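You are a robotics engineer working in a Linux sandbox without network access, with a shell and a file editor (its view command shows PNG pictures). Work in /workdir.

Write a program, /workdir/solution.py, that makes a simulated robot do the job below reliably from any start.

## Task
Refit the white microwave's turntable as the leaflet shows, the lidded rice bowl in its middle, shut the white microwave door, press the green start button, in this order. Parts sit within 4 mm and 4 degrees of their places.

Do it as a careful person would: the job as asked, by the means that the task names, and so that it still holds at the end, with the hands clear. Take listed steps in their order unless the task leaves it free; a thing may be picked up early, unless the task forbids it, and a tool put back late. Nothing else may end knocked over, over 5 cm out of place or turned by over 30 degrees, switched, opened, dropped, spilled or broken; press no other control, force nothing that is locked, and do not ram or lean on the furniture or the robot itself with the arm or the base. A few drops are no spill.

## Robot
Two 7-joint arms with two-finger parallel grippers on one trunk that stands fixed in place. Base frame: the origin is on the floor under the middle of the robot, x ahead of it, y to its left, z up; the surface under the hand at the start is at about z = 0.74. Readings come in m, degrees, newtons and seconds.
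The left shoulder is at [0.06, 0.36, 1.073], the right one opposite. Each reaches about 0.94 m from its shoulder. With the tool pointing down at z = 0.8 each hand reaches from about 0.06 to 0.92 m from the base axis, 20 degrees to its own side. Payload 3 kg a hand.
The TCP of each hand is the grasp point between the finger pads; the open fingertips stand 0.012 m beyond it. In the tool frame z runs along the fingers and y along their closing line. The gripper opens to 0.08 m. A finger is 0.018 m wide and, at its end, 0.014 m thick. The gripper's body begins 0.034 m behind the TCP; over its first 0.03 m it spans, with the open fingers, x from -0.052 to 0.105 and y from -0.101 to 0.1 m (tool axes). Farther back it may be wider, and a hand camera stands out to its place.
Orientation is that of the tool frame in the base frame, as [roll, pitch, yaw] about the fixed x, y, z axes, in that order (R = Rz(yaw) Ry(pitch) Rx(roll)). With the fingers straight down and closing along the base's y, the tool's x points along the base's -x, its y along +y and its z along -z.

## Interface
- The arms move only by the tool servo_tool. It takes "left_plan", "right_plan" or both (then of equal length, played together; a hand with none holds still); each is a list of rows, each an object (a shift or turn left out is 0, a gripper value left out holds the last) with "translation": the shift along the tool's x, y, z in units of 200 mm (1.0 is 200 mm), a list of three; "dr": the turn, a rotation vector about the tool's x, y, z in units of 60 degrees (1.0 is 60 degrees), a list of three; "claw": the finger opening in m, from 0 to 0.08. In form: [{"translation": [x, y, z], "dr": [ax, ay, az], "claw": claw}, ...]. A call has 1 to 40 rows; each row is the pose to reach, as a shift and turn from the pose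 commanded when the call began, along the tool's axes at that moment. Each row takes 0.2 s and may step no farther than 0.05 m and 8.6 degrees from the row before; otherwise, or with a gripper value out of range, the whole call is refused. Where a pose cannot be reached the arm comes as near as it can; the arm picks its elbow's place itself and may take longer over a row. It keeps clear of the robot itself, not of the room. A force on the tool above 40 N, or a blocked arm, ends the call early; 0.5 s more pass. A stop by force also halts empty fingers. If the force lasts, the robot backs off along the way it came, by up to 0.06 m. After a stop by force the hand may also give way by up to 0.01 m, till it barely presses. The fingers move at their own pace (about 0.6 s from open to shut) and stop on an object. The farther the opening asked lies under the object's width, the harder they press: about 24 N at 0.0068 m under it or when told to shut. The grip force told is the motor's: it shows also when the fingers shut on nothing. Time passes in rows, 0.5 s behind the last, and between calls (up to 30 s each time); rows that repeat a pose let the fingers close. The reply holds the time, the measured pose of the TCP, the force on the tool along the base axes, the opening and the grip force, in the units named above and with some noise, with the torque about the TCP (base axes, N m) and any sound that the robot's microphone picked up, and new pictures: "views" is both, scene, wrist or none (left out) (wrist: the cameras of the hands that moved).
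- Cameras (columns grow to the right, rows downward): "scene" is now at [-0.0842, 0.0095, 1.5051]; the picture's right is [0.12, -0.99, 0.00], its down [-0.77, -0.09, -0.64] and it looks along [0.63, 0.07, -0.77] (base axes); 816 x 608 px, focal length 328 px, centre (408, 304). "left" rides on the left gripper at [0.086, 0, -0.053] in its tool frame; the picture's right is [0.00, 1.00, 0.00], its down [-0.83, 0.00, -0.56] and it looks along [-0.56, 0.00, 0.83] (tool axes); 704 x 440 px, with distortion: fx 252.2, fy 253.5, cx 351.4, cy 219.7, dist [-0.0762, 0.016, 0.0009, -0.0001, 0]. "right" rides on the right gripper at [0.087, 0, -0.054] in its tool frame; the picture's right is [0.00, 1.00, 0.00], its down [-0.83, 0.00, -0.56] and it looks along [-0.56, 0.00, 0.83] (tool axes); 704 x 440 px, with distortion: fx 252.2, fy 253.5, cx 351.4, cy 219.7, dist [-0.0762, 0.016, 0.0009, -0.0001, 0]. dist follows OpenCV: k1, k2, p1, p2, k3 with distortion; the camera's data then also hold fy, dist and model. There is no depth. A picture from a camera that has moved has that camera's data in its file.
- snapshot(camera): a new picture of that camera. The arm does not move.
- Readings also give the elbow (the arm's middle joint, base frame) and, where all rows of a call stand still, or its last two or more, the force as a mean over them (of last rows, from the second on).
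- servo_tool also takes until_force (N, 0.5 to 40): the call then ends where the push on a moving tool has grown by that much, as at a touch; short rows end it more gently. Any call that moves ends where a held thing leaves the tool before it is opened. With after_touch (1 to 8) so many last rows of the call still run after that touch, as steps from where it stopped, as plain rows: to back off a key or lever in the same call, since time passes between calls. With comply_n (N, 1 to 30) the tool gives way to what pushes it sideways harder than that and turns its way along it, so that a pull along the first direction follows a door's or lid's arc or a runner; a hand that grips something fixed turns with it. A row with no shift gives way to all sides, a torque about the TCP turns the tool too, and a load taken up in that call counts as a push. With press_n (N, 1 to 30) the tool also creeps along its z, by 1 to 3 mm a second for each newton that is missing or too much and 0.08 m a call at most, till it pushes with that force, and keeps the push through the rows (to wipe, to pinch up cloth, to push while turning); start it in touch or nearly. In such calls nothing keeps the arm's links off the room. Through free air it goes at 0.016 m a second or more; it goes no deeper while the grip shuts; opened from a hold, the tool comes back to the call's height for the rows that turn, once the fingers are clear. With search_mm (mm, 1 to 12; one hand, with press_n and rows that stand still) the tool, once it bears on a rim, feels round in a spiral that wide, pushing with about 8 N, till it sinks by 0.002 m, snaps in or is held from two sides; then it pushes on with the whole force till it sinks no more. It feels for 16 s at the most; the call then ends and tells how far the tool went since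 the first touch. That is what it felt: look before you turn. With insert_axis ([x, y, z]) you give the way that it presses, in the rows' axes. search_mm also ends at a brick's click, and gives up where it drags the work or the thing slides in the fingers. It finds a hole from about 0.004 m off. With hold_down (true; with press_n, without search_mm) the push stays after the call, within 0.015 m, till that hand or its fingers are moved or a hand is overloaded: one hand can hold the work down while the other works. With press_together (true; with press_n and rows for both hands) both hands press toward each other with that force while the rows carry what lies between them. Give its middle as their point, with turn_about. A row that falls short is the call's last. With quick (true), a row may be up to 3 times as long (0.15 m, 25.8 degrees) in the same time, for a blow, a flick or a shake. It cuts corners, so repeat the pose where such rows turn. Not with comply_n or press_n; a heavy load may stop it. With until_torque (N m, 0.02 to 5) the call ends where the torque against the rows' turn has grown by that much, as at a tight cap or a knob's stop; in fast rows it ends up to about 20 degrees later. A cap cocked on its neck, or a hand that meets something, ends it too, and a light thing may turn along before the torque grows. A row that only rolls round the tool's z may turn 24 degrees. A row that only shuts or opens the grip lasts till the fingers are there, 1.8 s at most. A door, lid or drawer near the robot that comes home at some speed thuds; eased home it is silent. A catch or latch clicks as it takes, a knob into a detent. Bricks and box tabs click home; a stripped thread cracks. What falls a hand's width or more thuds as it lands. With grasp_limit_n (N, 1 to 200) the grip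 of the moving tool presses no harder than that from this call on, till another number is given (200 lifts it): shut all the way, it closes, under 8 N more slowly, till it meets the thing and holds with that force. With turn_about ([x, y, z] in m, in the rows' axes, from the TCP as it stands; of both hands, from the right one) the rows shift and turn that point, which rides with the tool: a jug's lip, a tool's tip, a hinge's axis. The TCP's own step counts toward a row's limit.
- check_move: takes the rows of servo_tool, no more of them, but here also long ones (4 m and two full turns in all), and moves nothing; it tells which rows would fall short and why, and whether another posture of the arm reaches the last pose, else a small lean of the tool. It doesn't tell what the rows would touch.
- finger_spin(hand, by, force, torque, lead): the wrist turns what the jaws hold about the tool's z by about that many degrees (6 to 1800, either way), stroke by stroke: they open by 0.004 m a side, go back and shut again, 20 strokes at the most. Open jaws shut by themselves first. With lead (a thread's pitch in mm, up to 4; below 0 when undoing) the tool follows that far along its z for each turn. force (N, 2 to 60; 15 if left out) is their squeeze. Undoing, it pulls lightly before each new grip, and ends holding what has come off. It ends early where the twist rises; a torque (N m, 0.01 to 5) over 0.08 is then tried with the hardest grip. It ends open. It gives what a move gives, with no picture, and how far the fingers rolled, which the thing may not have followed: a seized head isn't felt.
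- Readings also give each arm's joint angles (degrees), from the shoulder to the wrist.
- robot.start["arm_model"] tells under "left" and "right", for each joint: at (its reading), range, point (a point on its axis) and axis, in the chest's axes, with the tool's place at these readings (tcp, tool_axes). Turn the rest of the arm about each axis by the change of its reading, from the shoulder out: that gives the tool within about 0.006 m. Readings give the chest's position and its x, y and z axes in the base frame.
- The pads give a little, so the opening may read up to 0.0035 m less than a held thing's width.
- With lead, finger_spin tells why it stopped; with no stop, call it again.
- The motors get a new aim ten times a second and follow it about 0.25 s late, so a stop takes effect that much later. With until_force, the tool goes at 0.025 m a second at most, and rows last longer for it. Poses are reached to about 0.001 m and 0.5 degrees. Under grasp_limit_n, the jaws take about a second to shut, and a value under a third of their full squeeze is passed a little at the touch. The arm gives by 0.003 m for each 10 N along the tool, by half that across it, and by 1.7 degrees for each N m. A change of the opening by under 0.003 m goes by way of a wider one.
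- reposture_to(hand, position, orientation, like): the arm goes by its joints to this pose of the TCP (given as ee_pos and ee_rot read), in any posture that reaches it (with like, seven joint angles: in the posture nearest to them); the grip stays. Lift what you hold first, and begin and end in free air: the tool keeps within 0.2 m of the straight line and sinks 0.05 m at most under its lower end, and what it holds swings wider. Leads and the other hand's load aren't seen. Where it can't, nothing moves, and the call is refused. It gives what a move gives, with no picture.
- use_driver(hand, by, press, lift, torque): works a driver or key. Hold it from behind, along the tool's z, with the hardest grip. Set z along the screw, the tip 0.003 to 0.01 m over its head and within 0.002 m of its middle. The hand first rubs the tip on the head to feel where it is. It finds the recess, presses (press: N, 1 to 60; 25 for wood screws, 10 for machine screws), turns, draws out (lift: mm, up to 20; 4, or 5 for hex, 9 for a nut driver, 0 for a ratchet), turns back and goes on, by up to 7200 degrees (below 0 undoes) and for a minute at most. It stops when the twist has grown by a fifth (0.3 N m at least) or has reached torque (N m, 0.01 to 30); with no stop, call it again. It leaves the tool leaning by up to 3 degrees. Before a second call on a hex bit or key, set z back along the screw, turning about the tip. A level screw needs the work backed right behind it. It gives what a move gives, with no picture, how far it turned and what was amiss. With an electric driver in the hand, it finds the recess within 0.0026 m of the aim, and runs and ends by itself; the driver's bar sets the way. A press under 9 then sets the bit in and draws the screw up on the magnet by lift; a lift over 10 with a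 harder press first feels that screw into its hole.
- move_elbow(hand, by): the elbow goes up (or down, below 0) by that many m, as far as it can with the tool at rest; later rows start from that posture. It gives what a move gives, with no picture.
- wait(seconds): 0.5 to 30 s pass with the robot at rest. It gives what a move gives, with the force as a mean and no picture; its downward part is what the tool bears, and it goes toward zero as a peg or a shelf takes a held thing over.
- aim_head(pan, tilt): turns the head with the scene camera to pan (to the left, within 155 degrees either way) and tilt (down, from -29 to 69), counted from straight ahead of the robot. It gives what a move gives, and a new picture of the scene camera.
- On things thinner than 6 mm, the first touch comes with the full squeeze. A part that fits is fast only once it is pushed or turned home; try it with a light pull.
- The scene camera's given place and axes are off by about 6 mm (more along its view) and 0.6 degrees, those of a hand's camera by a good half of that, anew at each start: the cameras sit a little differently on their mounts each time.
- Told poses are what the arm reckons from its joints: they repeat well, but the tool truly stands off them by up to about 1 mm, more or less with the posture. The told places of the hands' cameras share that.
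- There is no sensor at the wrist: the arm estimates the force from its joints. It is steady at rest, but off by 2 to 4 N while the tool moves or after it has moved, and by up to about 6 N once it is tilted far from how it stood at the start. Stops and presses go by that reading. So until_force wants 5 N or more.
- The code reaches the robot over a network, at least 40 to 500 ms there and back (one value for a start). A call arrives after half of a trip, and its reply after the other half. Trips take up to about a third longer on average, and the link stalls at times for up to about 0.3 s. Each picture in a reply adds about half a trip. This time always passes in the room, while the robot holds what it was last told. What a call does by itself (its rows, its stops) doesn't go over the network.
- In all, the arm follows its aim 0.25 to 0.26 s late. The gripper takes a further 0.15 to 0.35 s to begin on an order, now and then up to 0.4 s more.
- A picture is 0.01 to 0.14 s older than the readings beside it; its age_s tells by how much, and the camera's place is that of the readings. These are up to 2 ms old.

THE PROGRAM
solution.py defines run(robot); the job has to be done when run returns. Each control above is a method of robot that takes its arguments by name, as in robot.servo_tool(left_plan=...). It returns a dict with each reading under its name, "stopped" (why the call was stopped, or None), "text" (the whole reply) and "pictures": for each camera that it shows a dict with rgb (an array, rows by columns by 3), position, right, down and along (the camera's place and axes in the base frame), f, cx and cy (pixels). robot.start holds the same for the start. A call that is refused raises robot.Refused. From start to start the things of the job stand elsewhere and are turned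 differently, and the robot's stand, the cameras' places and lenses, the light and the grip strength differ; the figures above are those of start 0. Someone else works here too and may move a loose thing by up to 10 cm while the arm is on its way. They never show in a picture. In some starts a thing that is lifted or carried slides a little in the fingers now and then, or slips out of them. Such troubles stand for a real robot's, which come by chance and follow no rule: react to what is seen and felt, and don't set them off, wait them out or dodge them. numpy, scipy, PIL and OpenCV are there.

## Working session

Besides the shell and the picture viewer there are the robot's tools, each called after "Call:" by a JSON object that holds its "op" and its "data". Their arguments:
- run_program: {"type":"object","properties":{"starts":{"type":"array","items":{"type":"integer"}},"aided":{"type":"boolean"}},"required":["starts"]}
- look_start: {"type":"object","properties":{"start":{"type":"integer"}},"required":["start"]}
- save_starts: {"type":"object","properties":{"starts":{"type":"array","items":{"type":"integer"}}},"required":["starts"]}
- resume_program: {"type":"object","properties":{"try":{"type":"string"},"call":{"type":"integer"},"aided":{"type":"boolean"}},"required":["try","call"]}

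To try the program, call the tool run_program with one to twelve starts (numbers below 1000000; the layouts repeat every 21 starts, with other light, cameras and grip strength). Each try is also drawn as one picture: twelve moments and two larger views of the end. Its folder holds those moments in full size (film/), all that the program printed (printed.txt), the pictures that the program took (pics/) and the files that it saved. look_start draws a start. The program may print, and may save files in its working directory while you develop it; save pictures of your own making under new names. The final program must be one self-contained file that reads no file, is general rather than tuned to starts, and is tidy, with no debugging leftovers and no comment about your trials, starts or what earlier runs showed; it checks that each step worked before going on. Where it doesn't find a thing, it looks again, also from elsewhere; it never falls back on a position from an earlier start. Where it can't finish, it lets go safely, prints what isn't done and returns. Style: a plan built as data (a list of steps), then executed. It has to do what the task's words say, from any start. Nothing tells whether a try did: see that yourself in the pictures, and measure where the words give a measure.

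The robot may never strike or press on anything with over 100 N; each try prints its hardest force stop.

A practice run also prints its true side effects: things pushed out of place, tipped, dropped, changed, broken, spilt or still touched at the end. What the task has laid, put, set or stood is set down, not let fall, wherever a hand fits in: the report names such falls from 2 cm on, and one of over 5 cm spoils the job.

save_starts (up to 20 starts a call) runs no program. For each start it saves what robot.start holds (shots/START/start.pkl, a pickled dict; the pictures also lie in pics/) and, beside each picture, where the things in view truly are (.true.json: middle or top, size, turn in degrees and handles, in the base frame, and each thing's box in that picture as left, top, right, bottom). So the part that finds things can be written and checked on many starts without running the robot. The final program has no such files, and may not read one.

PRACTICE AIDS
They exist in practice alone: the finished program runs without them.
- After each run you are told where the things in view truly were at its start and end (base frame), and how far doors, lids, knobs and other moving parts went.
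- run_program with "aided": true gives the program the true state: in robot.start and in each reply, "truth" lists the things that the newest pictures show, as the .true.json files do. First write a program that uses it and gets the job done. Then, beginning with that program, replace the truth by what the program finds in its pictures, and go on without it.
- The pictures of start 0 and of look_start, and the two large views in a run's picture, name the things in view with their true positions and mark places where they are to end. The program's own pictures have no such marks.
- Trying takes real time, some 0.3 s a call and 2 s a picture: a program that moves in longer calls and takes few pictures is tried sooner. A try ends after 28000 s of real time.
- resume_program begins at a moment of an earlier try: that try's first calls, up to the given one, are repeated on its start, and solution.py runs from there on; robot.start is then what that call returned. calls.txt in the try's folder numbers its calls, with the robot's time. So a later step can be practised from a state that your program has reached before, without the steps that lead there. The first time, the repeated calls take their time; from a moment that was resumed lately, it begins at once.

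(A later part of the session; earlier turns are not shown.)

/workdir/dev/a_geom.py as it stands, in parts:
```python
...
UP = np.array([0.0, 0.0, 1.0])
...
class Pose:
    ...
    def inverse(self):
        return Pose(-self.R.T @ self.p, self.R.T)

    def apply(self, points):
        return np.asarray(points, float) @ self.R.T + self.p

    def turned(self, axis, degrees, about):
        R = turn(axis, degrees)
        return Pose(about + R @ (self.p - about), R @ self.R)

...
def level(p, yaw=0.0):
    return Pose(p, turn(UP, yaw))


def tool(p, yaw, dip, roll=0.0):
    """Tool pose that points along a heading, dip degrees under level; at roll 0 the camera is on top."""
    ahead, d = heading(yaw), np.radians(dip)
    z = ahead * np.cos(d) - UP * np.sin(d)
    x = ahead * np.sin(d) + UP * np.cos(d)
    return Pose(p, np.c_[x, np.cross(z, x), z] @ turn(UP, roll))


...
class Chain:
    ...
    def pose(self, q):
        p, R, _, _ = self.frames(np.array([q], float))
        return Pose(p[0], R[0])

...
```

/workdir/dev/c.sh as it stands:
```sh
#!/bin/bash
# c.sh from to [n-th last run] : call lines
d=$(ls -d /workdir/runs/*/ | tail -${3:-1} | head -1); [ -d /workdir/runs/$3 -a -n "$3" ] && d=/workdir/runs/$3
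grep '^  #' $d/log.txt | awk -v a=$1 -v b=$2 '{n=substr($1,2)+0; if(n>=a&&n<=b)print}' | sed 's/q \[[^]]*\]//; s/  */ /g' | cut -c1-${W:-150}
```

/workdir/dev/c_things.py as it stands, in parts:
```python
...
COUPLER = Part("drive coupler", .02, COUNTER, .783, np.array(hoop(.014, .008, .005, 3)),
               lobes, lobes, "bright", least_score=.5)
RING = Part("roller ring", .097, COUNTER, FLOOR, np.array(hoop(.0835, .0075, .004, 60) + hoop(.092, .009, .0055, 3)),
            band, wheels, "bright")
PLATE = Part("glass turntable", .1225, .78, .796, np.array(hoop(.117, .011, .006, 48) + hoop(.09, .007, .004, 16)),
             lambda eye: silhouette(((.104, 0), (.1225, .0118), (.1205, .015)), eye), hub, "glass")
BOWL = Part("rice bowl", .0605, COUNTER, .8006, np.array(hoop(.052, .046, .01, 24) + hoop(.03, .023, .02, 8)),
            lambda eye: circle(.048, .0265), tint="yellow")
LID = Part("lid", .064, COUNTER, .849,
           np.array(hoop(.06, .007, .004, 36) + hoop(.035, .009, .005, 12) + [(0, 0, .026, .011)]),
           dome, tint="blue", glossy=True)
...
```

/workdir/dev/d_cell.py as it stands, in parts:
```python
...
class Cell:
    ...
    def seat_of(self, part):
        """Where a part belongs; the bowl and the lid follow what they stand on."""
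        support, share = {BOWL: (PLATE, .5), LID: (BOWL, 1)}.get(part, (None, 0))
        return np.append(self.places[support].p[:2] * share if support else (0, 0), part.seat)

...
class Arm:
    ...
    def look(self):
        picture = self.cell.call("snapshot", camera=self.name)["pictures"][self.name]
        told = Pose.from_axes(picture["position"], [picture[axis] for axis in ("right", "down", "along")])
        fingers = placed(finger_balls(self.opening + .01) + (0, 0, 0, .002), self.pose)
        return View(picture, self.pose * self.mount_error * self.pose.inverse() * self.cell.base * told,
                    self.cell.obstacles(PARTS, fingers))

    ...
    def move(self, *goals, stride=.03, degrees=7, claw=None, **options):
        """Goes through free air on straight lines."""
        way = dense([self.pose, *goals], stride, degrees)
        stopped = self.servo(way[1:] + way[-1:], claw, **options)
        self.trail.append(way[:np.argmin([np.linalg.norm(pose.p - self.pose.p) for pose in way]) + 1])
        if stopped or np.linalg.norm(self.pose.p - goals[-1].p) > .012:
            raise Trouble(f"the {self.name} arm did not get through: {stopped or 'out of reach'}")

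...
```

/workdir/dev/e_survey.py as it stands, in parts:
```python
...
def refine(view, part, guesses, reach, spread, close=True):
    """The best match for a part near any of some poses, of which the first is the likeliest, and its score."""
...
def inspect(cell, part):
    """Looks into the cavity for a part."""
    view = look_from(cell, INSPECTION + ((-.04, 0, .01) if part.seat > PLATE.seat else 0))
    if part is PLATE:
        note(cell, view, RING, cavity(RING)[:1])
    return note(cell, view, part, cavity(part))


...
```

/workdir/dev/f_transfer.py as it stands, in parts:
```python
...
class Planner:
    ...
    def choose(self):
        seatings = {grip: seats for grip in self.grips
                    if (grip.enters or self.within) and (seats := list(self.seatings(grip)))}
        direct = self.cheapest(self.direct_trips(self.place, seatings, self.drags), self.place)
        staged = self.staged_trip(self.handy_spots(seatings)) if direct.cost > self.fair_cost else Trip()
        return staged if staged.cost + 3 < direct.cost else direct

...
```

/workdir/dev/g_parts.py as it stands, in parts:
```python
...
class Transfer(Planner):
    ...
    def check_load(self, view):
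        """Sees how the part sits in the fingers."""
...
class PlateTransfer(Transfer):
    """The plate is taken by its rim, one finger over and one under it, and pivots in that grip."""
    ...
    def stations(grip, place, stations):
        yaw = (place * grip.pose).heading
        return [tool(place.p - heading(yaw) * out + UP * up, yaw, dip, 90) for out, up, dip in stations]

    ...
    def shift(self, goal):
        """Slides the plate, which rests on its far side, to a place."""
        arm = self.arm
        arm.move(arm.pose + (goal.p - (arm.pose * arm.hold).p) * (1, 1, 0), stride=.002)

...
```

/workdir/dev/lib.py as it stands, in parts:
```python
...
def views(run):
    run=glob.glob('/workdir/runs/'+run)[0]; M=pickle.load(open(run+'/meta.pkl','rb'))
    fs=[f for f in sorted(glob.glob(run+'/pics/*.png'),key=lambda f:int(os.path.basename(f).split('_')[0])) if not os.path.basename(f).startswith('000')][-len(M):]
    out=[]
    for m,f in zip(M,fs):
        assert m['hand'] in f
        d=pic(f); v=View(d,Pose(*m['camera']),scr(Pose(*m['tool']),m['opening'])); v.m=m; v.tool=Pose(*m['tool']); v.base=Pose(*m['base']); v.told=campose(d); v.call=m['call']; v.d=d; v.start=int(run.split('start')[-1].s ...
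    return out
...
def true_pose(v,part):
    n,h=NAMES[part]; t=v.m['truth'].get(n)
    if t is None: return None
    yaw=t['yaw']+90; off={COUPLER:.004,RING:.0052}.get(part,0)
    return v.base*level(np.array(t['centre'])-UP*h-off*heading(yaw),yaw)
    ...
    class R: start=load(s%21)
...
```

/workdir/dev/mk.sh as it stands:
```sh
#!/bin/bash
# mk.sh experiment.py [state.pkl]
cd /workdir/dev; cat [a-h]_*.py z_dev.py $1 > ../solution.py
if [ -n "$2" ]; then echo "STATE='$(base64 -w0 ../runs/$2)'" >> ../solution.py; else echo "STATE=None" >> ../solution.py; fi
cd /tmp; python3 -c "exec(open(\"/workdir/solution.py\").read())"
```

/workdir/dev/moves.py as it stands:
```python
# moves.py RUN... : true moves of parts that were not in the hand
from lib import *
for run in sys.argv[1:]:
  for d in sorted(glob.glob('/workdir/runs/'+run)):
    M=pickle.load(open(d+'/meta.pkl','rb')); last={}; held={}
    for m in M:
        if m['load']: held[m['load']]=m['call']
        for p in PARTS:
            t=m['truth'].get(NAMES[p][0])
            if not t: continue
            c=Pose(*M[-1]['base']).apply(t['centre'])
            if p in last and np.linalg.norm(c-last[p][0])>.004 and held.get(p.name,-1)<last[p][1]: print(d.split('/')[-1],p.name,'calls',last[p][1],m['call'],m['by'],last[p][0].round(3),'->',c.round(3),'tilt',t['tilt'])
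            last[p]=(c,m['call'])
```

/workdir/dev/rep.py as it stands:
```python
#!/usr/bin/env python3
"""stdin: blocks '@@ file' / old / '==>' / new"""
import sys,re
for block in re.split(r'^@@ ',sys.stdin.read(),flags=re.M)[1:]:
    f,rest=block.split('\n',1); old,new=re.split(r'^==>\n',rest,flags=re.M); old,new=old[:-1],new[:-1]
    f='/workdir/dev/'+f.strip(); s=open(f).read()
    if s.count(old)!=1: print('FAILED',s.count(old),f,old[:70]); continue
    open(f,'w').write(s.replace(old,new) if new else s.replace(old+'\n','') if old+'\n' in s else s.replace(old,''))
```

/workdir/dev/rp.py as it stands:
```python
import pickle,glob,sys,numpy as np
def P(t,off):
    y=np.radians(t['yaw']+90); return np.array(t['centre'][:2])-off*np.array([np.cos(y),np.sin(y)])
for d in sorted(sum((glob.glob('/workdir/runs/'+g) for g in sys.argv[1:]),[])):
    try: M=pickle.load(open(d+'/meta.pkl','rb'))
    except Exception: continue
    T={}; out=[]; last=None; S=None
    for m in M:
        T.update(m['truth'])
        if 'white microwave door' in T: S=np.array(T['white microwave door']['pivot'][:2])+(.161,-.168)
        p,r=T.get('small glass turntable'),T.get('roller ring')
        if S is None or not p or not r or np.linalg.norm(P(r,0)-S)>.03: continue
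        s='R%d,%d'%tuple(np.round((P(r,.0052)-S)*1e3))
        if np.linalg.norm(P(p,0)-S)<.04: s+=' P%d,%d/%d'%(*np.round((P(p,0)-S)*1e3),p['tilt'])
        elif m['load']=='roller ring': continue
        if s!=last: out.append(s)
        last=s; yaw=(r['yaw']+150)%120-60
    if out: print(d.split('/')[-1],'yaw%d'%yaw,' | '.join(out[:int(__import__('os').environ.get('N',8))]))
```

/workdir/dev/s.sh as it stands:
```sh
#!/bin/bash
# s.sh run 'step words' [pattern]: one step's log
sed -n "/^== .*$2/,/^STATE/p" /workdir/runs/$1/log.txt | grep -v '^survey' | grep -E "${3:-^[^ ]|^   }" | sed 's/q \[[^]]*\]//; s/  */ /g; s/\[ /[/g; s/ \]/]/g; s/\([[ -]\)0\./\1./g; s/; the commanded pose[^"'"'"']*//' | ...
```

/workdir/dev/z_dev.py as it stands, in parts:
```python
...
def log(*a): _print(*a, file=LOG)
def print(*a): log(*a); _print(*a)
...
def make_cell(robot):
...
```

Call:
{"op": "run_program", "data": {"starts": [7,11,8,9,13,1,10,19], "aided": true}}

```text
start 7: the program ran to its end; ended at 552 s after 261 calls; force stops 0; side effects: none; picture: runs/043_start7/film.png
truly, at the start (base frame, m): roller ring middle [0.533, 0.115, 0.747], turned -82.0 degrees; small glass turntable middle [0.61, -0.381, 0.784], turned -90.0 degrees; bowl of lemon rice middle [0.442, -0.074, 0.767], turned -90.0 degrees; splatter lid middle [0.506, -0.207, 0.758], turned -90.0 degrees; drive coupler middle [0.59, 0.02, 0.746], turned -82.0 degrees; white microwave door middle [0.402, 0.215, 0.89], turned to 90.0 degrees (shut 0.0, open 90.0); green start button middle [0.566, -0.185, 0.812], slid to -0.0 (shut 0.0, open 0.003); white microwave time dial middle [0.559, -0.163, 0.89], turned to 0.0 degrees (shut 0.0, open 300.0); turntable leaflet middle [0.725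, -0.004, 1.153], turned -89.0 degrees; red stop button middle [0.566, -0.141, 0.812], slid to -0.0 (shut 0.0, open 0.003); drying stand middle [0.61, -0.381, 0.76], turned -90.0 degrees
truly, at the end (base frame, m): roller ring middle [0.736, 0.061, 0.789], turned -102.0 degrees; drive coupler middle [0.729, 0.063, 0.789], turned 38.0 degrees; white microwave door middle [0.583, 0.06, 0.89], turned to -0.0 degrees (shut 0.0, open 90.0); green start button middle [0.566, -0.185, 0.812], slid to -0.0 (shut 0.0, open 0.003); red stop button middle [0.566, -0.141, 0.812], slid to -0.0 (shut 0.0, open 0.003); white microwave time dial middle [0.559, -0.163, 0.89], turned to 0.0 degrees (shut 0.0, open 300.0); drying stand middle [0.607, -0.38, 0.76], turned -91.0 degrees; turntable leaflet middle [0.725, -0.004, 1.153], turned -89.0 degrees
truly, parts that move: white microwave door turns from 0 (shut) to 90 (open) degrees: 90 at the start, -0 to 90 on the way, -0 at the end; green start button slides from 0 (shut) to 3 (open) mm: -0 at the start, -0 to 2.7 on the way, -0 at the end; white microwave time dial turns from 0 (shut) to 300 (open) degrees: 0 at the start, 0 to 0 on the way, 0 at the end; red stop button slides from 0 (shut) to 3 (open) mm: -0 at the start, -0 to -0 on the way, -0 at the end; turntable drive shaft turns from 0 (shut) to 90 (open) degrees: 0 at the start, 0 to 0 on the way, 0 at the end
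DONE real 1199 s cpu 105

start 11: the program ran to its end; ended at 753 s after 277 calls; force stops 1, the hardest at 40 N; side effects: none; picture: runs/043_start11/film.png
truly, at the start (base frame, m): roller ring middle [0.526, 0.022, 0.747], turned -92.0 degrees; small glass turntable middle [0.674, -0.477, 0.784], turned -84.0 degrees; bowl of lemon rice middle [0.492, -0.174, 0.767], turned -90.0 degrees; splatter lid middle [0.552, -0.315, 0.758], turned -84.0 degrees; drive coupler middle [0.598, -0.125, 0.746], turned -71.0 degrees; white microwave door middle [0.452, 0.115, 0.89], turned to 90.0 degrees (shut 0.0, open 90.0); green start button middle [0.616, -0.285, 0.812], slid to -0.0 (shut 0.0, open 0.003); white microwave time dial middle [0.609, -0.263, 0.89], turned to 0.0 degrees (shut 0.0, open 300.0); turntable leaflet middle [0.784, -0.106, 1.153], turned -92.0 degrees; red stop button middle [0.616, -0.241, 0.812], slid to -0.0 (shut 0.0, open 0.003); drying stand middle [0.674, -0.477, 0.76], turned -84.0 degrees
truly, at the end (base frame, m): roller ring middle [0.791, -0.037, 0.789], turned -109.0 degrees; small glass turntable middle [0.78, -0.04, 0.8], turned -52.0 degrees; bowl of lemon rice middle [0.441, -0.279, 0.767], turned -88.0 degrees; splatter lid middle [0.552, -0.315, 0.758], turned -84.0 degrees; drive coupler middle [0.783, -0.038, 0.789], turned -44.0 degrees; white microwave door middle [0.452, 0.115, 0.89], turned to 90.0 degrees (shut 0.0, open 90.0); green start button middle [0.616, -0.285, 0.812], slid to -0.0 (shut 0.0, open 0.003); red stop button middle [0.616, -0.241, 0.812], slid to -0.0 (shut 0.0, open 0.003); turntable leaflet middle [0.784, -0.106, 1.153], turned -92.0 degrees; drying stand middle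 [0.672, -0.475, 0.76], turned -84.0 degrees
truly, parts that move: white microwave door turns from 0 (shut) to 90 (open) degrees: 90 at the start, 90 to 90 on the way, 90 at the end; green start button slides from 0 (shut) to 3 (open) mm: -0 at the start, -0 to -0 on the way, -0 at the end; white microwave time dial turns from 0 (shut) to 300 (open) degrees: 0 at the start, 0 to 0 on the way, 0 at the end; red stop button slides from 0 (shut) to 3 (open) mm: -0 at the start, -0 to -0 on the way, -0 at the end; turntable drive shaft turns from 0 (shut) to 90 (open) degrees: 0 at the start, 0 to 0.1 on the way, 0.1 at the end
put the drive coupler on the shaft: the drive coupler is no longer where it was
put the drive coupler on the shaft: the fingers missed the drive coupler
put the drive coupler on the shaft: the right arm did not get through: stopped in row 2 (right hand): the force on the tool passed its limit at 40 N (the readings are from after the stop); the commanded pose is now the measured one
put the drive coupler on the shaft: the fingers missed the drive coupler
NOT DONE centre the turntable and its ring

start 8: the program ran to its end; ended at 620 s after 278 calls; force stops 0; side effects: none; picture: runs/043_start8/film.png
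truly, at the start (base frame, m): roller ring middle [0.523, 0.13, 0.747], turned -67.0 degrees; small glass turntable middle [0.6, -0.4, 0.784], turned -94.0 degrees; bowl of lemon rice middle [0.431, -0.073, 0.767], turned -94.0 degrees; splatter lid middle [0.508, -0.22, 0.758], turned -94.0 degrees; drive coupler middle [0.57, -0.086, 0.746], turned -143.0 degrees; white microwave door middle [0.402, 0.215, 0.89], turned to 90.0 degrees (shut 0.0, open 90.0); green start button middle [0.566, -0.185, 0.812], slid to -0.0 (shut 0.0, open 0.003); white microwave time dial middle [0.559, -0.163, 0.89], turned to 0.0 degrees (shut 0.0, open 300.0); turntable leaflet middle [0.742, -0.008, 1.153], turned -90.0 degrees; red stop button middle [0.566, -0.141, 0.812], slid to -0.0 (shut 0.0, open 0.003); drying stand middle [0.6, -0.4, 0.76], turned -94.0 degrees
truly, at the end (base frame, m): roller ring middle [0.737, 0.061, 0.789], turned -102.0 degrees; drive coupler middle [0.729, 0.063, 0.789], turned 31.0 degrees; white microwave door middle [0.583, 0.06, 0.89], turned to -0.0 degrees (shut 0.0, open 90.0); green start button middle [0.566, -0.185, 0.812], slid to -0.0 (shut 0.0, open 0.003); red stop button middle [0.566, -0.141, 0.812], slid to -0.0 (shut 0.0, open 0.003); white microwave time dial middle [0.559, -0.163, 0.89], turned to 0.0 degrees (shut 0.0, open 300.0); drying stand middle [0.597, -0.399, 0.76], turned -96.0 degrees; turntable leaflet middle [0.742, -0.008, 1.153], turned -90.0 degrees
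truly, parts that move: white microwave door turns from 0 (shut) to 90 (open) degrees: 90 at the start, -0 to 90 on the way, -0 at the end; green start button slides from 0 (shut) to 3 (open) mm: -0 at the start, -0 to 2.6 on the way, -0 at the end; white microwave time dial turns from 0 (shut) to 300 (open) degrees: 0 at the start, 0 to 0 on the way, 0 at the end; red stop button slides from 0 (shut) to 3 (open) mm: -0 at the start, -0 to -0 on the way, -0 at the end; turntable drive shaft turns from 0 (shut) to 90 (open) degrees: 0 at the start, 0 to 0.1 on the way, 0 at the end
DONE real 1397 s cpu 128

start 9: the program ran to its end; ended at 527 s after 265 calls; force stops 0; side effects: none; picture: runs/043_start9/film.png
truly, at the start (base frame, m): roller ring middle [0.502, 0.132, 0.747], turned -83.0 degrees; small glass turntable middle [0.598, -0.376, 0.784], turned -90.0 degrees; bowl of lemon rice middle [0.442, -0.074, 0.767], turned -90.0 degrees; splatter lid middle [0.495, -0.202, 0.758], turned -90.0 degrees; drive coupler middle [0.494, 0.127, 0.746], turned -85.0 degrees; white microwave door middle [0.402, 0.215, 0.89], turned to 90.0 degrees (shut 0.0, open 90.0); green start button middle [0.566, -0.185, 0.812], slid to -0.0 (shut 0.0, open 0.003); white microwave time dial middle [0.559, -0.163, 0.89], turned to 0.0 degrees (shut 0.0, open 300.0); turntable leaflet middle [0.724, -0.01, 1.153], turned -91.0 degrees; red stop button middle [0.566, -0.141, 0.812], slid to -0.0 (shut 0.0, open 0.003); drying stand middle [0.598, -0.376, 0.76], turned -90.0 degrees
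truly, at the end (base frame, m): roller ring middle [0.737, 0.06, 0.789], turned -102.0 degrees; drive coupler middle [0.73, 0.063, 0.789], turned 23.0 degrees; white microwave door middle [0.583, 0.059, 0.89], turned to -0.0 degrees (shut 0.0, open 90.0); green start button middle [0.566, -0.185, 0.812], slid to -0.0 (shut 0.0, open 0.003); red stop button middle [0.566, -0.141, 0.812], slid to -0.0 (shut 0.0, open 0.003); white microwave time dial middle [0.559, -0.163, 0.89], turned to 0.0 degrees (shut 0.0, open 300.0); drying stand middle [0.596, -0.375, 0.76], turned -91.0 degrees; turntable leaflet middle [0.724, -0.01, 1.153], turned -91.0 degrees
truly, parts that move: white microwave door turns from 0 (shut) to 90 (open) degrees: 90 at the start, 0 to 90 on the way, -0 at the end; green start button slides from 0 (shut) to 3 (open) mm: -0 at the start, -0 to 2.5 on the way, -0 at the end; white microwave time dial turns from 0 (shut) to 300 (open) degrees: 0 at the start, 0 to 0 on the way, 0 at the end; red stop button slides from 0 (shut) to 3 (open) mm: -0 at the start, -0 to -0 on the way, -0 at the end; turntable drive shaft turns from 0 (shut) to 90 (open) degrees: 0 at the start, 0 to 0.1 on the way, 0.1 at the end
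DONE real 1143 s cpu 108

start 13: the program ran to its end; ended at 450 s after 194 calls; force stops 0; side effects: none; picture: runs/043_start13/film.png
truly, at the start (base frame, m): roller ring middle [0.524, 0.106, 0.747], turned -105.0 degrees; small glass turntable middle [0.613, -0.41, 0.784], turned -96.0 degrees; bowl of lemon rice middle [0.442, -0.074, 0.767], turned -90.0 degrees; splatter lid middle [0.528, -0.227, 0.758], turned -96.0 degrees; drive coupler middle [0.552, -0.029, 0.746], turned -111.0 degrees; white microwave door middle [0.402, 0.215, 0.89], turned to 90.0 degrees (shut 0.0, open 90.0); green start button middle [0.566, -0.185, 0.812], slid to -0.0 (shut 0.0, open 0.003); white microwave time dial middle [0.559, -0.163, 0.89], turned to 0.0 degrees (shut 0.0, open 300.0); turntable leaflet middle [0.717, 0.005, 1.153], turned -90.0 degrees; red stop button middle [0.566, -0.141, 0.812], slid to -0.0 (shut 0.0, open 0.003); drying stand middle [0.613, -0.41, 0.76], turned -96.0 degrees
truly, at the end (base frame, m): roller ring middle [0.74, 0.061, 0.789], turned -112.0 degrees; small glass turntable middle [0.73, 0.06, 0.8], turned -79.0 degrees; bowl of lemon rice middle [0.442, -0.074, 0.767], turned -90.0 degrees; splatter lid middle [0.528, -0.227, 0.758], turned -96.0 degrees; drive coupler middle [0.73, 0.056, 0.789], turned 159.0 degrees; white microwave door middle [0.402, 0.215, 0.89], turned to 90.0 degrees (shut 0.0, open 90.0); green start button middle [0.566, -0.185, 0.812], slid to -0.0 (shut 0.0, open 0.003); red stop button middle [0.566, -0.141, 0.812], slid to -0.0 (shut 0.0, open 0.003); white microwave time dial middle [0.559, -0.163, 0.89], turned to 0.0 degrees (shut 0.0, open 300.0); turntable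 leaflet middle [0.717, 0.005, 1.153], turned -90.0 degrees
truly, parts that move: white microwave door turns from 0 (shut) to 90 (open) degrees: 90 at the start, 90 to 90 on the way, 90 at the end; green start button slides from 0 (shut) to 3 (open) mm: -0 at the start, -0 to -0 on the way, -0 at the end; white microwave time dial turns from 0 (shut) to 300 (open) degrees: 0 at the start, 0 to 0 on the way, 0 at the end; red stop button slides from 0 (shut) to 3 (open) mm: -0 at the start, -0 to -0 on the way, -0 at the end; turntable drive shaft turns from 0 (shut) to 90 (open) degrees: 0 at the start, -0.8 to 0 on the way, -0.8 at the end
NOT DONE centre the turntable and its ring

start 1: the program ran to its end; ended at 468 s after 196 calls; force stops 0; side effects: none; picture: runs/043_start1/film.png
truly, at the start (base frame, m): roller ring middle [0.495, 0.232, 0.747], turned -84.0 degrees; small glass turntable middle [0.638, -0.291, 0.784], turned -93.0 degrees; bowl of lemon rice middle [0.442, 0.026, 0.767], turned -90.0 degrees; splatter lid middle [0.544, -0.112, 0.758], turned -93.0 degrees; drive coupler middle [0.533, 0.124, 0.746], turned -86.0 degrees; white microwave door middle [0.402, 0.315, 0.89], turned to 90.0 degrees (shut 0.0, open 90.0); green start button middle [0.566, -0.085, 0.812], slid to -0.0 (shut 0.0, open 0.003); turntable leaflet middle [0.766, 0.098, 1.153], turned -93.0 degrees; white microwave time dial middle [0.559, -0.063, 0.89], turned to 0.0 degrees (shut 0.0, open 300.0); red stop button middle [0.566, -0.041, 0.812], slid to -0.0 (shut 0.0, open 0.003); drying stand middle [0.638, -0.291, 0.76], turned -93.0 degrees
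truly, at the end (base frame, m): roller ring middle [0.737, 0.163, 0.789], turned -104.0 degrees; small glass turntable middle [0.731, 0.16, 0.8], turned -66.0 degrees; bowl of lemon rice middle [0.442, 0.026, 0.767], turned -90.0 degrees; splatter lid middle [0.544, -0.112, 0.758], turned -93.0 degrees; drive coupler middle [0.734, 0.161, 0.789], turned -70.0 degrees; white microwave door middle [0.402, 0.315, 0.89], turned to 90.0 degrees (shut 0.0, open 90.0); green start button middle [0.566, -0.085, 0.812], slid to -0.0 (shut 0.0, open 0.003); red stop button middle [0.566, -0.041, 0.812], slid to -0.0 (shut 0.0, open 0.003); turntable leaflet middle [0.766, 0.098, 1.153], turned -93.0 degrees
truly, parts that move: white microwave door turns from 0 (shut) to 90 (open) degrees: 90 at the start, 90 to 90 on the way, 90 at the end; green start button slides from 0 (shut) to 3 (open) mm: -0 at the start, -0 to -0 on the way, -0 at the end; white microwave time dial turns from 0 (shut) to 300 (open) degrees: 0 at the start, 0 to 0 on the way, 0 at the end; red stop button slides from 0 (shut) to 3 (open) mm: -0 at the start, -0 to -0 on the way, -0 at the end; turntable drive shaft turns from 0 (shut) to 90 (open) degrees: 0 at the start, 0 to 0.3 on the way, 0.2 at the end
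NOT DONE centre the turntable and its ring

start 10: the program ran to its end; ended at 511 s after 208 calls; force stops 0; side effects: none; picture: runs/043_start10/film.png
truly, at the start (base frame, m): roller ring middle [0.491, 0.225, 0.747], turned -102.0 degrees; small glass turntable middle [0.579, -0.311, 0.784], turned -100.0 degrees; bowl of lemon rice middle [0.442, 0.026, 0.767], turned -90.0 degrees; splatter lid middle [0.508, -0.122, 0.758], turned -100.0 degrees; drive coupler middle [0.519, 0.241, 0.746], turned -78.0 degrees; white microwave door middle [0.402, 0.315, 0.89], turned to 90.0 degrees (shut 0.0, open 90.0); green start button middle [0.566, -0.085, 0.812], slid to -0.0 (shut 0.0, open 0.003); white microwave time dial middle [0.559, -0.063, 0.89], turned to 0.0 degrees (shut 0.0, open 300.0); red stop button middle [0.566, -0.041, 0.812], slid to -0.0 (shut 0.0, open 0.003); turntable leaflet middle [0.725, 0.103, 1.153], turned -90.0 degrees; drying stand middle [0.579, -0.311, 0.76], turned -100.0 degrees; turntable drive shaft middle [0.731, 0.16, 0.787], turned to 0.0 degrees (shut 0.0, open 90.0)
truly, at the end (base frame, m): roller ring middle [0.741, 0.163, 0.789], turned -112.0 degrees; small glass turntable middle [0.73, 0.16, 0.8], turned -84.0 degrees; bowl of lemon rice middle [0.391, -0.119, 0.767], turned -92.0 degrees; drive coupler middle [0.735, 0.16, 0.789], turned -81.0 degrees; white microwave door middle [0.402, 0.315, 0.89], turned to 90.0 degrees (shut 0.0, open 90.0); white microwave time dial middle [0.559, -0.063, 0.89], turned to 0.0 degrees (shut 0.0, open 300.0); turntable leaflet middle [0.725, 0.103, 1.153], turned -90.0 degrees
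truly, parts that move: white microwave door turns from 0 (shut) to 90 (open) degrees: 90 at the start, 90 to 90 on the way, 90 at the end; green start button slides from 0 (shut) to 3 (open) mm: -0 at the start, -0 to -0 on the way, -0 at the end; white microwave time dial turns from 0 (shut) to 300 (open) degrees: 0 at the start, 0 to 0 on the way, 0 at the end; red stop button slides from 0 (shut) to 3 (open) mm: -0 at the start, -0 to -0 on the way, -0 at the end; turntable drive shaft turns from 0 (shut) to 90 (open) degrees: 0 at the start, -0.3 to 0 on the way, -0.3 at the end
NOT DONE centre the turntable and its ring

start 19: the program ran to its end; ended at 505 s after 237 calls; force stops 0; side effects: none; picture: runs/043_start19/film.png
truly, at the start (base frame, m): roller ring middle [0.551, 0.171, 0.747], turned -87.0 degrees; small glass turntable middle [0.679, -0.338, 0.784], turned -91.0 degrees; bowl of lemon rice middle [0.492, -0.024, 0.767], turned -90.0 degrees; splatter lid middle [0.579, -0.162, 0.758], turned -91.0 degrees; drive coupler middle [0.591, 0.014, 0.746], turned -57.0 degrees; white microwave door middle [0.452, 0.265, 0.89], turned to 90.0 degrees (shut 0.0, open 90.0); green start button middle [0.616, -0.135, 0.812], slid to -0.0 (shut 0.0, open 0.003); white microwave time dial middle [0.609, -0.113, 0.89], turned to 0.0 degrees (shut 0.0, open 300.0); turntable leaflet middle [0.769, 0.045, 1.153], turned -90.0 degrees; drying stand middle [0.679, -0.338, 0.76], turned -91.0 degrees; red stop button middle [0.616, -0.091, 0.812], slid to -0.0 (shut 0.0, open 0.003)
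truly, at the end (base frame, m): roller ring middle [0.787, 0.107, 0.789], turned -102.0 degrees; white microwave door middle [0.633, 0.109, 0.89], turned to -0.0 degrees (shut 0.0, open 90.0); green start button middle [0.616, -0.135, 0.812], slid to -0.0 (shut 0.0, open 0.003); red stop button middle [0.616, -0.091, 0.812], slid to -0.0 (shut 0.0, open 0.003); white microwave time dial middle [0.609, -0.113, 0.89], turned to 0.0 degrees (shut 0.0, open 300.0); drying stand middle [0.677, -0.336, 0.76], turned -92.0 degrees; turntable leaflet middle [0.769, 0.045, 1.153], turned -90.0 degrees
truly, parts that move: white microwave door turns from 0 (shut) to 90 (open) degrees: 90 at the start, -0 to 90 on the way, -0 at the end; green start button slides from 0 (shut) to 3 (open) mm: -0 at the start, -0 to 2.4 on the way, -0 at the end; white microwave time dial turns from 0 (shut) to 300 (open) degrees: 0 at the start, 0 to 0 on the way, 0 at the end; red stop button slides from 0 (shut) to 3 (open) mm: -0 at the start, -0 to -0 on the way, -0 at the end; turntable drive shaft turns from 0 (shut) to 90 (open) degrees: 0 at the start, 0 to 0.3 on the way, 0.3 at the end
DONE real 1124 s cpu 119
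```

```bash
cd /workdir/dev; N=12 python3 rp.py '043*'; for s in 11 13 1 10; do echo = $s; ./s.sh 043_start$s 'centre the' | cut -c1-60 | head -7 | tr '\n' ';'; done
```

```text
043_start1 yaw-14 R-1,-2 | R-1,-2 P-10,2/11 | R3,-1 P-21,0/8 | R4,3 P3,0/7 | R2,4 P3,0/2 | R0,4 P1,0/2 | R0,4 P0,0/0 | R0,4 P-1,-1/0 | R0,4 P0,0/0 | R0,4 P-1,0/0 | R1,4 P-1,-1/0 | R1,4 P0,0/0
043_start10 yaw-22 R0,2 | R0,2 P-6,1/15 | R4,3 P-20,-1/8 | R5,5 P5,0/7 | R2,5 P4,1/2 | R2,5 P2,0/0 | R2,5 P0,0/0 | R2,4 P-1,0/0 | R2,4 P-1,-1/0 | R2,4 P-2,-1/0 | R5,5 P1,0/0 | R4,5 P-1,-1/0
043_start11 yaw-20 R0,0 | R0,0 P-6,0/11 | R3,0 P-20,1/8 | R5,5 P4,-1/8 | R3,5 P4,0/3 | R1,4 P2,0/3 | R1,4 P-1,-1/0 | R4,4 P1,-1/0 | R4,4 P0,-1/0 | R5,4 P1,0/0 | R5,4 P0,-1/0 | R5,5 P0,0/0
043_start13 yaw-22 R0,1 | R0,1 P-7,-3/13 | R4,2 P-19,2/9 | R4,4 P4,0/8 | R3,3 P4,0/2 | R1,3 P1,-1/0 | R1,3 P-1,0/0 | R2,3 P-1,0/0 | R2,3 P-2,0/0 | R3,3 P-1,0/0 | R3,3 P-2,0/0 | R4,3 P-1,0/0
043_start19 yaw-12 R-1,-1 | R-1,-1 P-10,2/14 | R3,-2 P-19,2/9 | R3,-1 P4,0/7 | R2,-2 P4,0/3 | R1,-2 P4,0/3 | R0,-2 P1,0/0 | R1,-2 P1,0/0
043_start7 yaw-12 R-1,2 | R-1,2 P-12,0/15 | R3,1 P-19,3/9 | R3,3 P4,0/8 | R0,4 P1,1/3 | R-7,2 P-2,-1/0 | R0,2 P4,-1/0 | R0,2 P0,0/0
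043_start8 yaw-13 R0,-2 | R0,-2 P-9,1/11 | R3,0 P-21,1/8 | R3,2 P4,0/7 | R2,2 P4,0/2 | R0,2 P2,0/0 | R0,2 P-1,-1/0 | R0,2 P-1,0/0
043_start9 yaw-12 R0,-1 | R0,-1 P-7,0/15 | R3,-1 P-22,-1/9 | R3,2 P5,-1/7 | R2,2 P5,-1/3 | R1,1 P2,-1/0 | R1,1 P-1,-1/0
= 11
== centre the turntable and its ring;inspect roller ring [.0014 .0036 .782] -22 .32 ERR [.9 -1.2 ;inspect glass turntable [-.0022 -.0004 .796] 33 .43 ERR [-.5;nudge [.003 .0006 -.];inspect roller ring [.0045 .0036 .782] -22 .33 ERR [1.1 -1.2;inspect glass turntable [.0008 -. .796] 33 .45 ERR [.6 .1 -.;nudge [-.0016 . -.];= 13
== centre the turntable and its ring;inspect roller ring [.002 .0031 .782] -22 .4 ERR [2.6 -.1 -.;inspect glass turntable [.003 -.0005 .796] 12 .5 ERR [3.7 .2;nudge [-.0037 .0006 -.];inspect roller ring [.0019 .0029 .782] -22 .41 ERR [2.5 -.3 ;inspect glass turntable [-.0001 -.0003 .796] 12 .53 ERR [2.6;nudge [.0005 .001 -.];= 1
== centre the turntable and its ring;inspect roller ring [.0009 .0038 .782] -14 .35 ERR [.4 -.6 -;inspect glass turntable [.0011 -.0002 .796] 25 .47 ERR [.5 -;nudge [-.0018 .0003 -.];inspect roller ring [.0008 .0035 .782] -14 .34 ERR [.3 -.9 -;inspect glass turntable [-.0004 -.0005 .796] 26 .47 ERR [.1 ;nudge [.0008 .0012 -.];= 10
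== centre the turntable and its ring;inspect roller ring [.0016 .0047 .782] -23 .34 ERR [1. -.3 .;inspect glass turntable [.0009 .0003 .796] 5 .49 ERR [.4 .3 ;nudge [-.0016 -.0006 -.];inspect roller ring [.0013 .0047 .782] -23 .3 ERR [.7 -.3 .1;inspect glass turntable [.0009 .0008 .796] 6 .51 ERR [2.5 .8;nudge [-.0015 -.0014 -.];
```

```bash
cd /workdir/dev
python3 rep.py <<'E'
@@ g_parts.py
    LAY = ((.094, .0615, 0), (.097, .0527, 0), (.0977, .049, 5), (.099, .0438, 11),
           (.1007, .0342, 20), (.1017, .0278, 26), (.1025, .0212, 31), (.1032, .0105, 37))
==>
    LAY = ((.099, .0615, 0), (.102, .0527, 0), (.102, .049, 5), (.102, .0438, 11),
           (.102, .0342, 20), (.102, .0278, 26), (.1025, .0212, 31), (.103, .0105, 37))
@@ g_parts.py
        over = self.stations(grip, goal, self.LAY)[0] + (-.014, 0, 0)
==>
        over = self.stations(grip, goal + self.SHORT, self.LAY)[0]
@@ g_parts.py
    ROUND_PANEL = (
==>
    SHORT = (-.0105, 0, 0)
    ROUND_PANEL = (
@@ g_parts.py
            self.shift(goal + (-.013, 0, 0))
==>
            self.shift(goal + self.SHORT)
@@ g_parts.py
        self.check_load(arm.look()) if TRUTH else 0
==>
        self.check_load(arm.look()) if TRUTH else 0
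        if self.within:
            swing = np.clip(-2500 * self.cell.places[RING].p[1], -12, 12)
            arm.move(arm.pose.turned(UP, swing, goal.p), stride=.003, degrees=2)
            self.check_load(arm.look()) if TRUTH else 0
@@ g_parts.py
        """It is down over the coupler, where it has some play, and the ring has come off the back of its track."""
        off = np.abs(self.place.p - self.cell.seat_of(PLATE))
        return (off < (.0065, .0065, .003)).all() and self.place.tilt < 3.5 and self.cell.places[RING].p[0] < .0038
==>
        """It is down over the coupler, where it has some play."""
        return (np.abs(self.place.p - self.cell.seat_of(PLATE)) < (.0065, .0065, .003)).all() and self.place.tilt < 3.5
E
cat > x_re.py <<'E'
def run(robot):
    cell=make_cell(robot); cell.readings.update(robot.start); a=cell.right
    cell.places[PLATE]=level((0,0,.796))
    for k in range(2):
        inspect(cell,PLATE)
        t=PlateTransfer(cell)
        try: t.run(t.choose())
        except Trouble as e: log(e)
    inspect(cell,PLATE)
E
./mk.sh x_re.py 043_start11/state_3.pkl; grep 'STATE' ../runs/043_start11/log.txt;  ./s.sh 043_start11 coupler '^[^ ]|^   |stopped' | cut -c1-150 | head -60; python3 moves.py '043*'
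```

```text
STATE 0 call 17 t 33.5 (array([-0.7,  0.8,  0.1]), np.float64(0.19))
STATE 1 call 141 t 441.1 
STATE 2 call 185 t 535.7 
STATE 3 call 214 t 605.9 
== put the drive coupler on the shaft
trip right h-89 d64 w .0337 drag [. .] to [-.34 -.04 .74] 100 cost 17.2 8s
trip left h19 d40 w .0337 drag [. .] to [. . .783] 20 cost 8.1 10s
confirm [.0002 -.0007 .] .71 ERR [.2 -.8 .4] -0 true [-.289 -.134 .74] yaw 0 tilt 0
confirm [. -.0003 .] .76 ERR [.2 -1.1 .4] -0 true [-.289 -.134 .74] yaw 0 tilt 0
load [.0012 -.005 .0042] tilt 5.0 .72 ERR [-.1 -.8 -.7] -2 true [-.287 -.136 .824] yaw 2 tilt 5
load [-.0002 -.0004 -.0003] tilt 5.8 .73 ERR [-.1 -1.4 -1.5] -2 true [-.34 -.237 .821] yaw 2 tilt 5
trip left h20 d40 w .0337 drag [. .] to [. . .783] 20 cost 7.7 1s
confirm [.0082 .0045 .] .09 ERR [17.6 73.5 -.1] 3 true [-.196 -.155 .74] yaw 15 tilt 0
put the drive coupler on the shaft: the drive coupler is no longer where it was
trip right h-16 d64 w .03 drag [. .02] to [-.34 -.04 .74] 20 cost 10.4 11s
trip right h-46 d64 w .0086 drag [. .] to [-.34 -.24 .74] 20 cost 9.1 12s
confirm [.0016 -.0005 .] .62 ERR [2.4 -.2 -.1] -1 true [-.196 -.155 .74] yaw 15 tilt 0
confirm [.002 -.0003 .] .66 ERR [4.4 -.6 -.1] -1 true [-.196 -.155 .74] yaw 15 tilt 0
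put the drive coupler on the shaft: the fingers missed the drive coupler
trip right h11 d58 w .03 drag [. .] to [-.34 -.04 .74] -20 cost 10.4 11s
trip left h-19 d40 w .0337 drag [. .] to [. . .783] 20 cost 10.6 14s
confirm [-.0014 -.0003 .] .76 ERR [.2 -.8 -.1] -1 true [-.211 -.153 .74] yaw -20 tilt 0
confirm [-.0003 -.0001 .] .79 ERR [-.1 -1. -.1] 0 true [-.211 -.153 .74] yaw -20 tilt 0
 #93 r serv t281 [-.213 -.1502 .7615] h11 d58 F [-2.5 1.3 6.8] o0.0270 g41 {'stopped': 'stopped in row 2 (right hand): the force on the tool passed it
put the drive coupler on the shaft: the right arm did not get through: stopped in row 2 (right hand): the force on the tool passed its limit at 40 N (
trip right h-5 d64 w .03 drag [. .] to [-.34 -.04 .74] -20 cost 12.1 11s
trip left h-23 d40 w .0337 drag [. .] to [. . .783] 20 cost 10.1 13s
confirm [.0017 .0006 .] .49 ERR [3.1 .7 -.1] 0 true [-.214 -.155 .74] yaw -23 tilt 0
confirm [.0021 -.0006 .] .41 ERR [5.2 .1 -.1] -1 true [-.214 -.155 .74] yaw -23 tilt 0
put the drive coupler on the shaft: the fingers missed the drive coupler
trip right h-69 d40 w .0337 drag [. .] to [. . .783] 50 cost 10.5 13s
trip right h-69 d40 w .0337 drag [. .] to [. . .783] 50 cost 10.5 14s
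confirm [-.0006 -.0001 .] .57 ERR [.5 .3 -.1] 0 true [-.229 -.149 .74] yaw -9 tilt 0
confirm [-.0002 .0001 .] .7 ERR [.2 .4 -.1] -0 true [-.229 -.149 .74] yaw -9 tilt 0
load [-.0006 -. .0016] tilt 3.4 .61 ERR [-.1 .6 1.4] -1 true [-.229 -.15 .803] yaw -9 tilt 1
load [.0002 -.0006 .0033] tilt .7 .6 ERR [.2 -.3 4.4] -0 true [-.039 -. .798] yaw 50 tilt 1
goal [-.0014 .0006 .783]
 #130 r serv t420 [.0029 .0009 .8055] h-9 d40 F [.5 -.6 .9] o0.0336 g41 {'stopped': "stopped in row 7 (right hand): the force on the tool changed by a
height .010438269726846916 False
 #131 r serv t423 [.0028 .0002 .7998] h-9 d40 F [1.6 -.9 2.4] o0.0336 g42 {'stopped': 'stopped in row 8 (right hand): it sank and bears again, or is h
inspect drive coupler [.0001 .0004 .783] 50 .67 ERR [1.4 -.4 -.1] -0 true [-.001 .001 .783] yaw 50 tilt 0
STATE 1 call 141 t 441.1 
== set the glass turntable on the coupler
trip right h-24 d-5 w .008 drag [. .] to [. . .796] 32 cost 6.9 0s
confirm [-.001 .002 .] .44 ERR [.4 .7 -.1] 1 true [-.106 -.437 .78] yaw 6 tilt 0
load [.0019 .0011 .0092] tilt .1 .44 ERR [-.2 .4 1.2] -0 true [-.087 -.443 .909] yaw 7 tilt 0
load [-.0046 -.0005 .] tilt 11.3 .59 ERR [-.7 .3 .3] 1 true [-.007 .001 .84] yaw 31 tilt 11  ring [-.6 .5] coupler 50 F [.1 1. -4.1]
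load [-.0081 .0008 -.0017] tilt 8.2 .6 ERR [.1 -.2 .5] -1 true [-.021 .002 .806] yaw 32 tilt 8  ring [2.4 .6] coupler 50 F [.1 1.5 .1]
load [.0002 .0005 .0011] tilt 7.7 .59 ERR [-.7 .2 .7] -1 true [.003 -. .807] yaw 33 tilt 8  ring [4.5 5.9] coupler 50 F [1.4 1.2 -.1]
load [.0006 .0016 -.003] tilt 3.0 .64 ERR [-.5 .9 .1] 1 true [.003 .001 .799] yaw 33 tilt 3  ring [2.4 5.8] coupler 47 F [1. -.1 6.]
load [-.0006 -.0004 -.0004] tilt 3.0 .65 ERR [-.8 -.1 1.] 2 true [.001 .001 .798] yaw 33 tilt 3  ring [.4 4.8] coupler 47 F [4. 3.3 5.2]
inspect roller ring [.0014 .0042 .782] -26 .28 ERR [1. -.6 -.1] -4 true [. .005 .782] yaw -22 tilt 0
inspect glass turntable [-.002 -. .796] 34 .45 ERR [-.3 .2 -.1] 1 true [-.002 -. .796] yaw 33 tilt 0
STATE 3 call 214 t 605.9 
043_start1 roller ring calls 119 122 ['pivot', 'carry'] [ 0.005 -0.003  0.789] -> [ 0.009 -0.002  0.79 ] tilt 1
043_start1 roller ring calls 122 124 ['seat', 'run'] [ 0.009 -0.002  0.79 ] -> [0.01  0.002 0.789] tilt 0
043_start10 roller ring calls 131 134 ['pivot', 'carry'] [0.003 0.    0.789] -> [0.007 0.001 0.789] tilt 0
043_start11 drive coupler calls 50 62 ['watch', 'confirm'] [-0.183 -0.085  0.746] -> [-0.192 -0.154  0.746] tilt 0
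043_start11 drive coupler calls 78 85 ['look_from', 'find'] [-0.192 -0.154  0.746] -> [-0.207 -0.155  0.746] tilt 0
043_start11 drive coupler calls 104 111 ['look_from', 'find'] [-0.21  -0.157  0.746] -> [-0.225 -0.15   0.746] tilt 0
043_start11 roller ring calls 203 205 ['seat', 'run'] [ 0.007 -0.001  0.79 ] -> [0.009 0.004 0.789] tilt 0
043_start13 roller ring calls 117 120 ['pivot', 'carry'] [ 0.003 -0.001  0.789] -> [0.007 0.    0.79 ] tilt 1
043_start19 roller ring calls 127 130 ['pivot', 'carry'] [ 0.003 -0.002  0.789] -> [ 0.007 -0.003  0.791] tilt 3
043_start7 roller ring calls 22 26 ['watch', 'fetch'] [-0.199  0.055  0.747] -> [-0.221  0.051  0.747] tilt 0
043_start7 roller ring calls 134 137 ['pivot', 'carry'] [0.003 0.001 0.789] -> [ 0.007 -0.     0.79 ] tilt 2
043_start7 roller ring calls 143 148 ['look_from', 'inspect'] [0.004 0.003 0.789] -> [-0.003  0.001  0.789] tilt 0
043_start7 roller ring calls 150 158 ['look_from', 'inspect'] [-0.003  0.001  0.789] -> [0.004 0.001 0.789] tilt 0
043_start7 glass turntable calls 150 158 ['look_from', 'inspect'] [-0.003 -0.001  0.8  ] -> [ 0.003 -0.001  0.8  ] tilt 0
043_start7 glass turntable calls 158 166 ['look_from', 'inspect'] [ 0.003 -0.001  0.8  ] -> [-0.001 -0.     0.8  ] tilt 0
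```

```bash
cd /workdir/dev; ./c.sh 89 97 043_start11 | cut -c1-100; cat > t18.py <<'E'
from lib import *
log=lambda *a:0
rng=np.random.default_rng(0); R=[]
for r in sorted(glob.glob('/workdir/runs/04[03]*')):
    for v in views(os.path.basename(r)):
        if v.m['by'][1]!='confirm': continue
        c=[(np.linalg.norm((true_pose(v,p).p-v.tool.p)[:2])-p.radius*.7,p) for p in (COUPLER,RING,BOWL,LID) if true_pose(v,p)]
        for p in (COUPLER,LID,RING,BOWL):
            T=true_pose(v,p)
            if not T or T.p[2]>.75 or np.linalg.norm((T.p-v.tool.p)[:2])>.04+p.radius*(p is not LID): continue
            g=level(T.p*(1,1,0)+(*rng.normal(size=2)*.001,.74),T.yaw); e=T.inverse().apply(v.camera.p)
            R.append((p.name,np.degrees(np.arctan2(e[2],np.hypot(*e[:2]))),*[np.linalg.norm((refine(v,p,[g],.01,(s,s,z,0,0,2))[0].p-T.p)[:2])*1e3 for s,z in ((.003,0),(.003,.002),(.001,.002))]))
            break
for n in set(x[0] for x in R):
    X=np.array([x[1:] for x in R if x[0]==n])
    for lo,hi in ((0,25),(25,40),(40,91)):
        Y=X[(X[:,0]>=lo)&(X[:,0]<hi)]
        if len(Y): print(n,lo,hi,len(Y),'mean',Y[:,1:].mean(0).round(1),'max',Y[:,1:].max(0).round(1))
E
python3 t18.py
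```

```text
 #89 r serv t275 [-0.2188 -0.1504 0.7717] h10 d58 F [-0.4 -0.5 1.3] o0.0435 g0 
 #91 r serv t278 [-0.2124 -0.1503 0.7576] h11 d58 F [-0.6 0.3 0.7] o0.0435 g0 
 #92 r serv t280 [-0.2124 -0.15 0.7592] h11 d58 F [0.1 2. 6.1] o0.0284 g41 
 #93 r serv t281 [-0.213 -0.1502 0.7615] h11 d58 F [-2.5 1.3 6.8] o0.0270 g41 {'stopped': 'stopped i
 #94 r serv t282 [-0.2126 -0.1502 0.7615] h11 d58 F [-3. 1.6 11.5] o0.0270 g41 
 #95 r serv t285 [-0.2128 -0.1505 0.7617] h11 d58 F [0.7 0.9 1.3] o0.0438 g0 
 #96 r serv t287 [-0.2283 -0.1531 0.8021] h11 d58 F [0.4 0.3 0.5] o0.0438 g0 
 #97 r serv t290 [-0.3304 -0.1692 0.9999] h0 d50 F [ 0.7 -0.2 -0.1] o0.0438 g0 
rice bowl 40 91 34 mean [1.4 1.1 1.1] max [2.8 2.7 2.7]
lid 0 25 8 mean [0.8 0.8 0.8] max [1.4 1.3 1.3]
lid 25 40 8 mean [0.7 0.7 0.7] max [1.1 1.3 1.3]
roller ring 40 91 32 mean [2.1 1.9 1.9] max [4.4 3.1 3.1]
drive coupler 0 25 9 mean [3.7 4.1 2.9] max [5.6 8.8 6.6]
drive coupler 25 40 15 mean [2.8 3.8 1.6] max [5.5 7.  3.4]
drive coupler 40 91 50 mean [1.3 1.5 1.4] max [2.7 4.2 2.7]tail: option used in invalid context -- 0
```

Call:
{"op": "resume_program", "data": {"try": "043_start11", "call": 214, "aided": true}}

```text
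start 11: the program ran to its end; ended at 687 s after 36 calls; force stops 2, the hardest at 40 N; side effects: none; picture: runs/044_start11/film.png
truly, at the start (base frame, m): roller ring middle [0.526, 0.022, 0.747], turned -92.0 degrees; small glass turntable middle [0.674, -0.477, 0.784], turned -84.0 degrees; bowl of lemon rice middle [0.492, -0.174, 0.767], turned -90.0 degrees; splatter lid middle [0.552, -0.315, 0.758], turned -84.0 degrees; drive coupler middle [0.598, -0.125, 0.746], turned -71.0 degrees; white microwave door middle [0.452, 0.115, 0.89], turned to 90.0 degrees (shut 0.0, open 90.0); green start button middle [0.616, -0.285, 0.812], slid to -0.0 (shut 0.0, open 0.003); white microwave time dial middle [0.609, -0.263, 0.89], turned to 0.0 degrees (shut 0.0, open 300.0); turntable leaflet middle [0.784, -0.106, 1.153], turned -92.0 degrees; red stop button middle [0.616, -0.241, 0.812], slid to -0.0 (shut 0.0, open 0.003); drying stand middle [0.674, -0.477, 0.76], turned -84.0 degrees
truly, at the end (base frame, m): roller ring middle [0.777, -0.038, 0.789], turned -109.0 degrees; small glass turntable middle [0.795, -0.049, 0.805], turned -58.0 degrees; bowl of lemon rice middle [0.441, -0.279, 0.767], turned -88.0 degrees; splatter lid middle [0.552, -0.315, 0.758], turned -84.0 degrees; drive coupler middle [0.784, -0.038, 0.789], turned -56.0 degrees; white microwave door middle [0.452, 0.115, 0.89], turned to 90.0 degrees (shut 0.0, open 90.0); green start button middle [0.616, -0.285, 0.812], slid to -0.0 (shut 0.0, open 0.003); red stop button middle [0.616, -0.241, 0.812], slid to -0.0 (shut 0.0, open 0.003); white microwave time dial middle [0.609, -0.263, 0.89], turned to 0.0 degrees (shut 0.0, open 300.0); turntable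 leaflet middle [0.784, -0.106, 1.153], turned -92.0 degrees; drying stand middle [0.672, -0.475, 0.76], turned -84.0 degrees
truly, parts that move: white microwave door turns from 0 (shut) to 90 (open) degrees: 90 at the start, 90 to 90 on the way, 90 at the end; green start button slides from 0 (shut) to 3 (open) mm: -0 at the start, -0 to -0 on the way, -0 at the end; white microwave time dial turns from 0 (shut) to 300 (open) degrees: 0 at the start, 0 to 0 on the way, 0 at the end; red stop button slides from 0 (shut) to 3 (open) mm: -0 at the start, -0 to -0 on the way, -0 at the end
```

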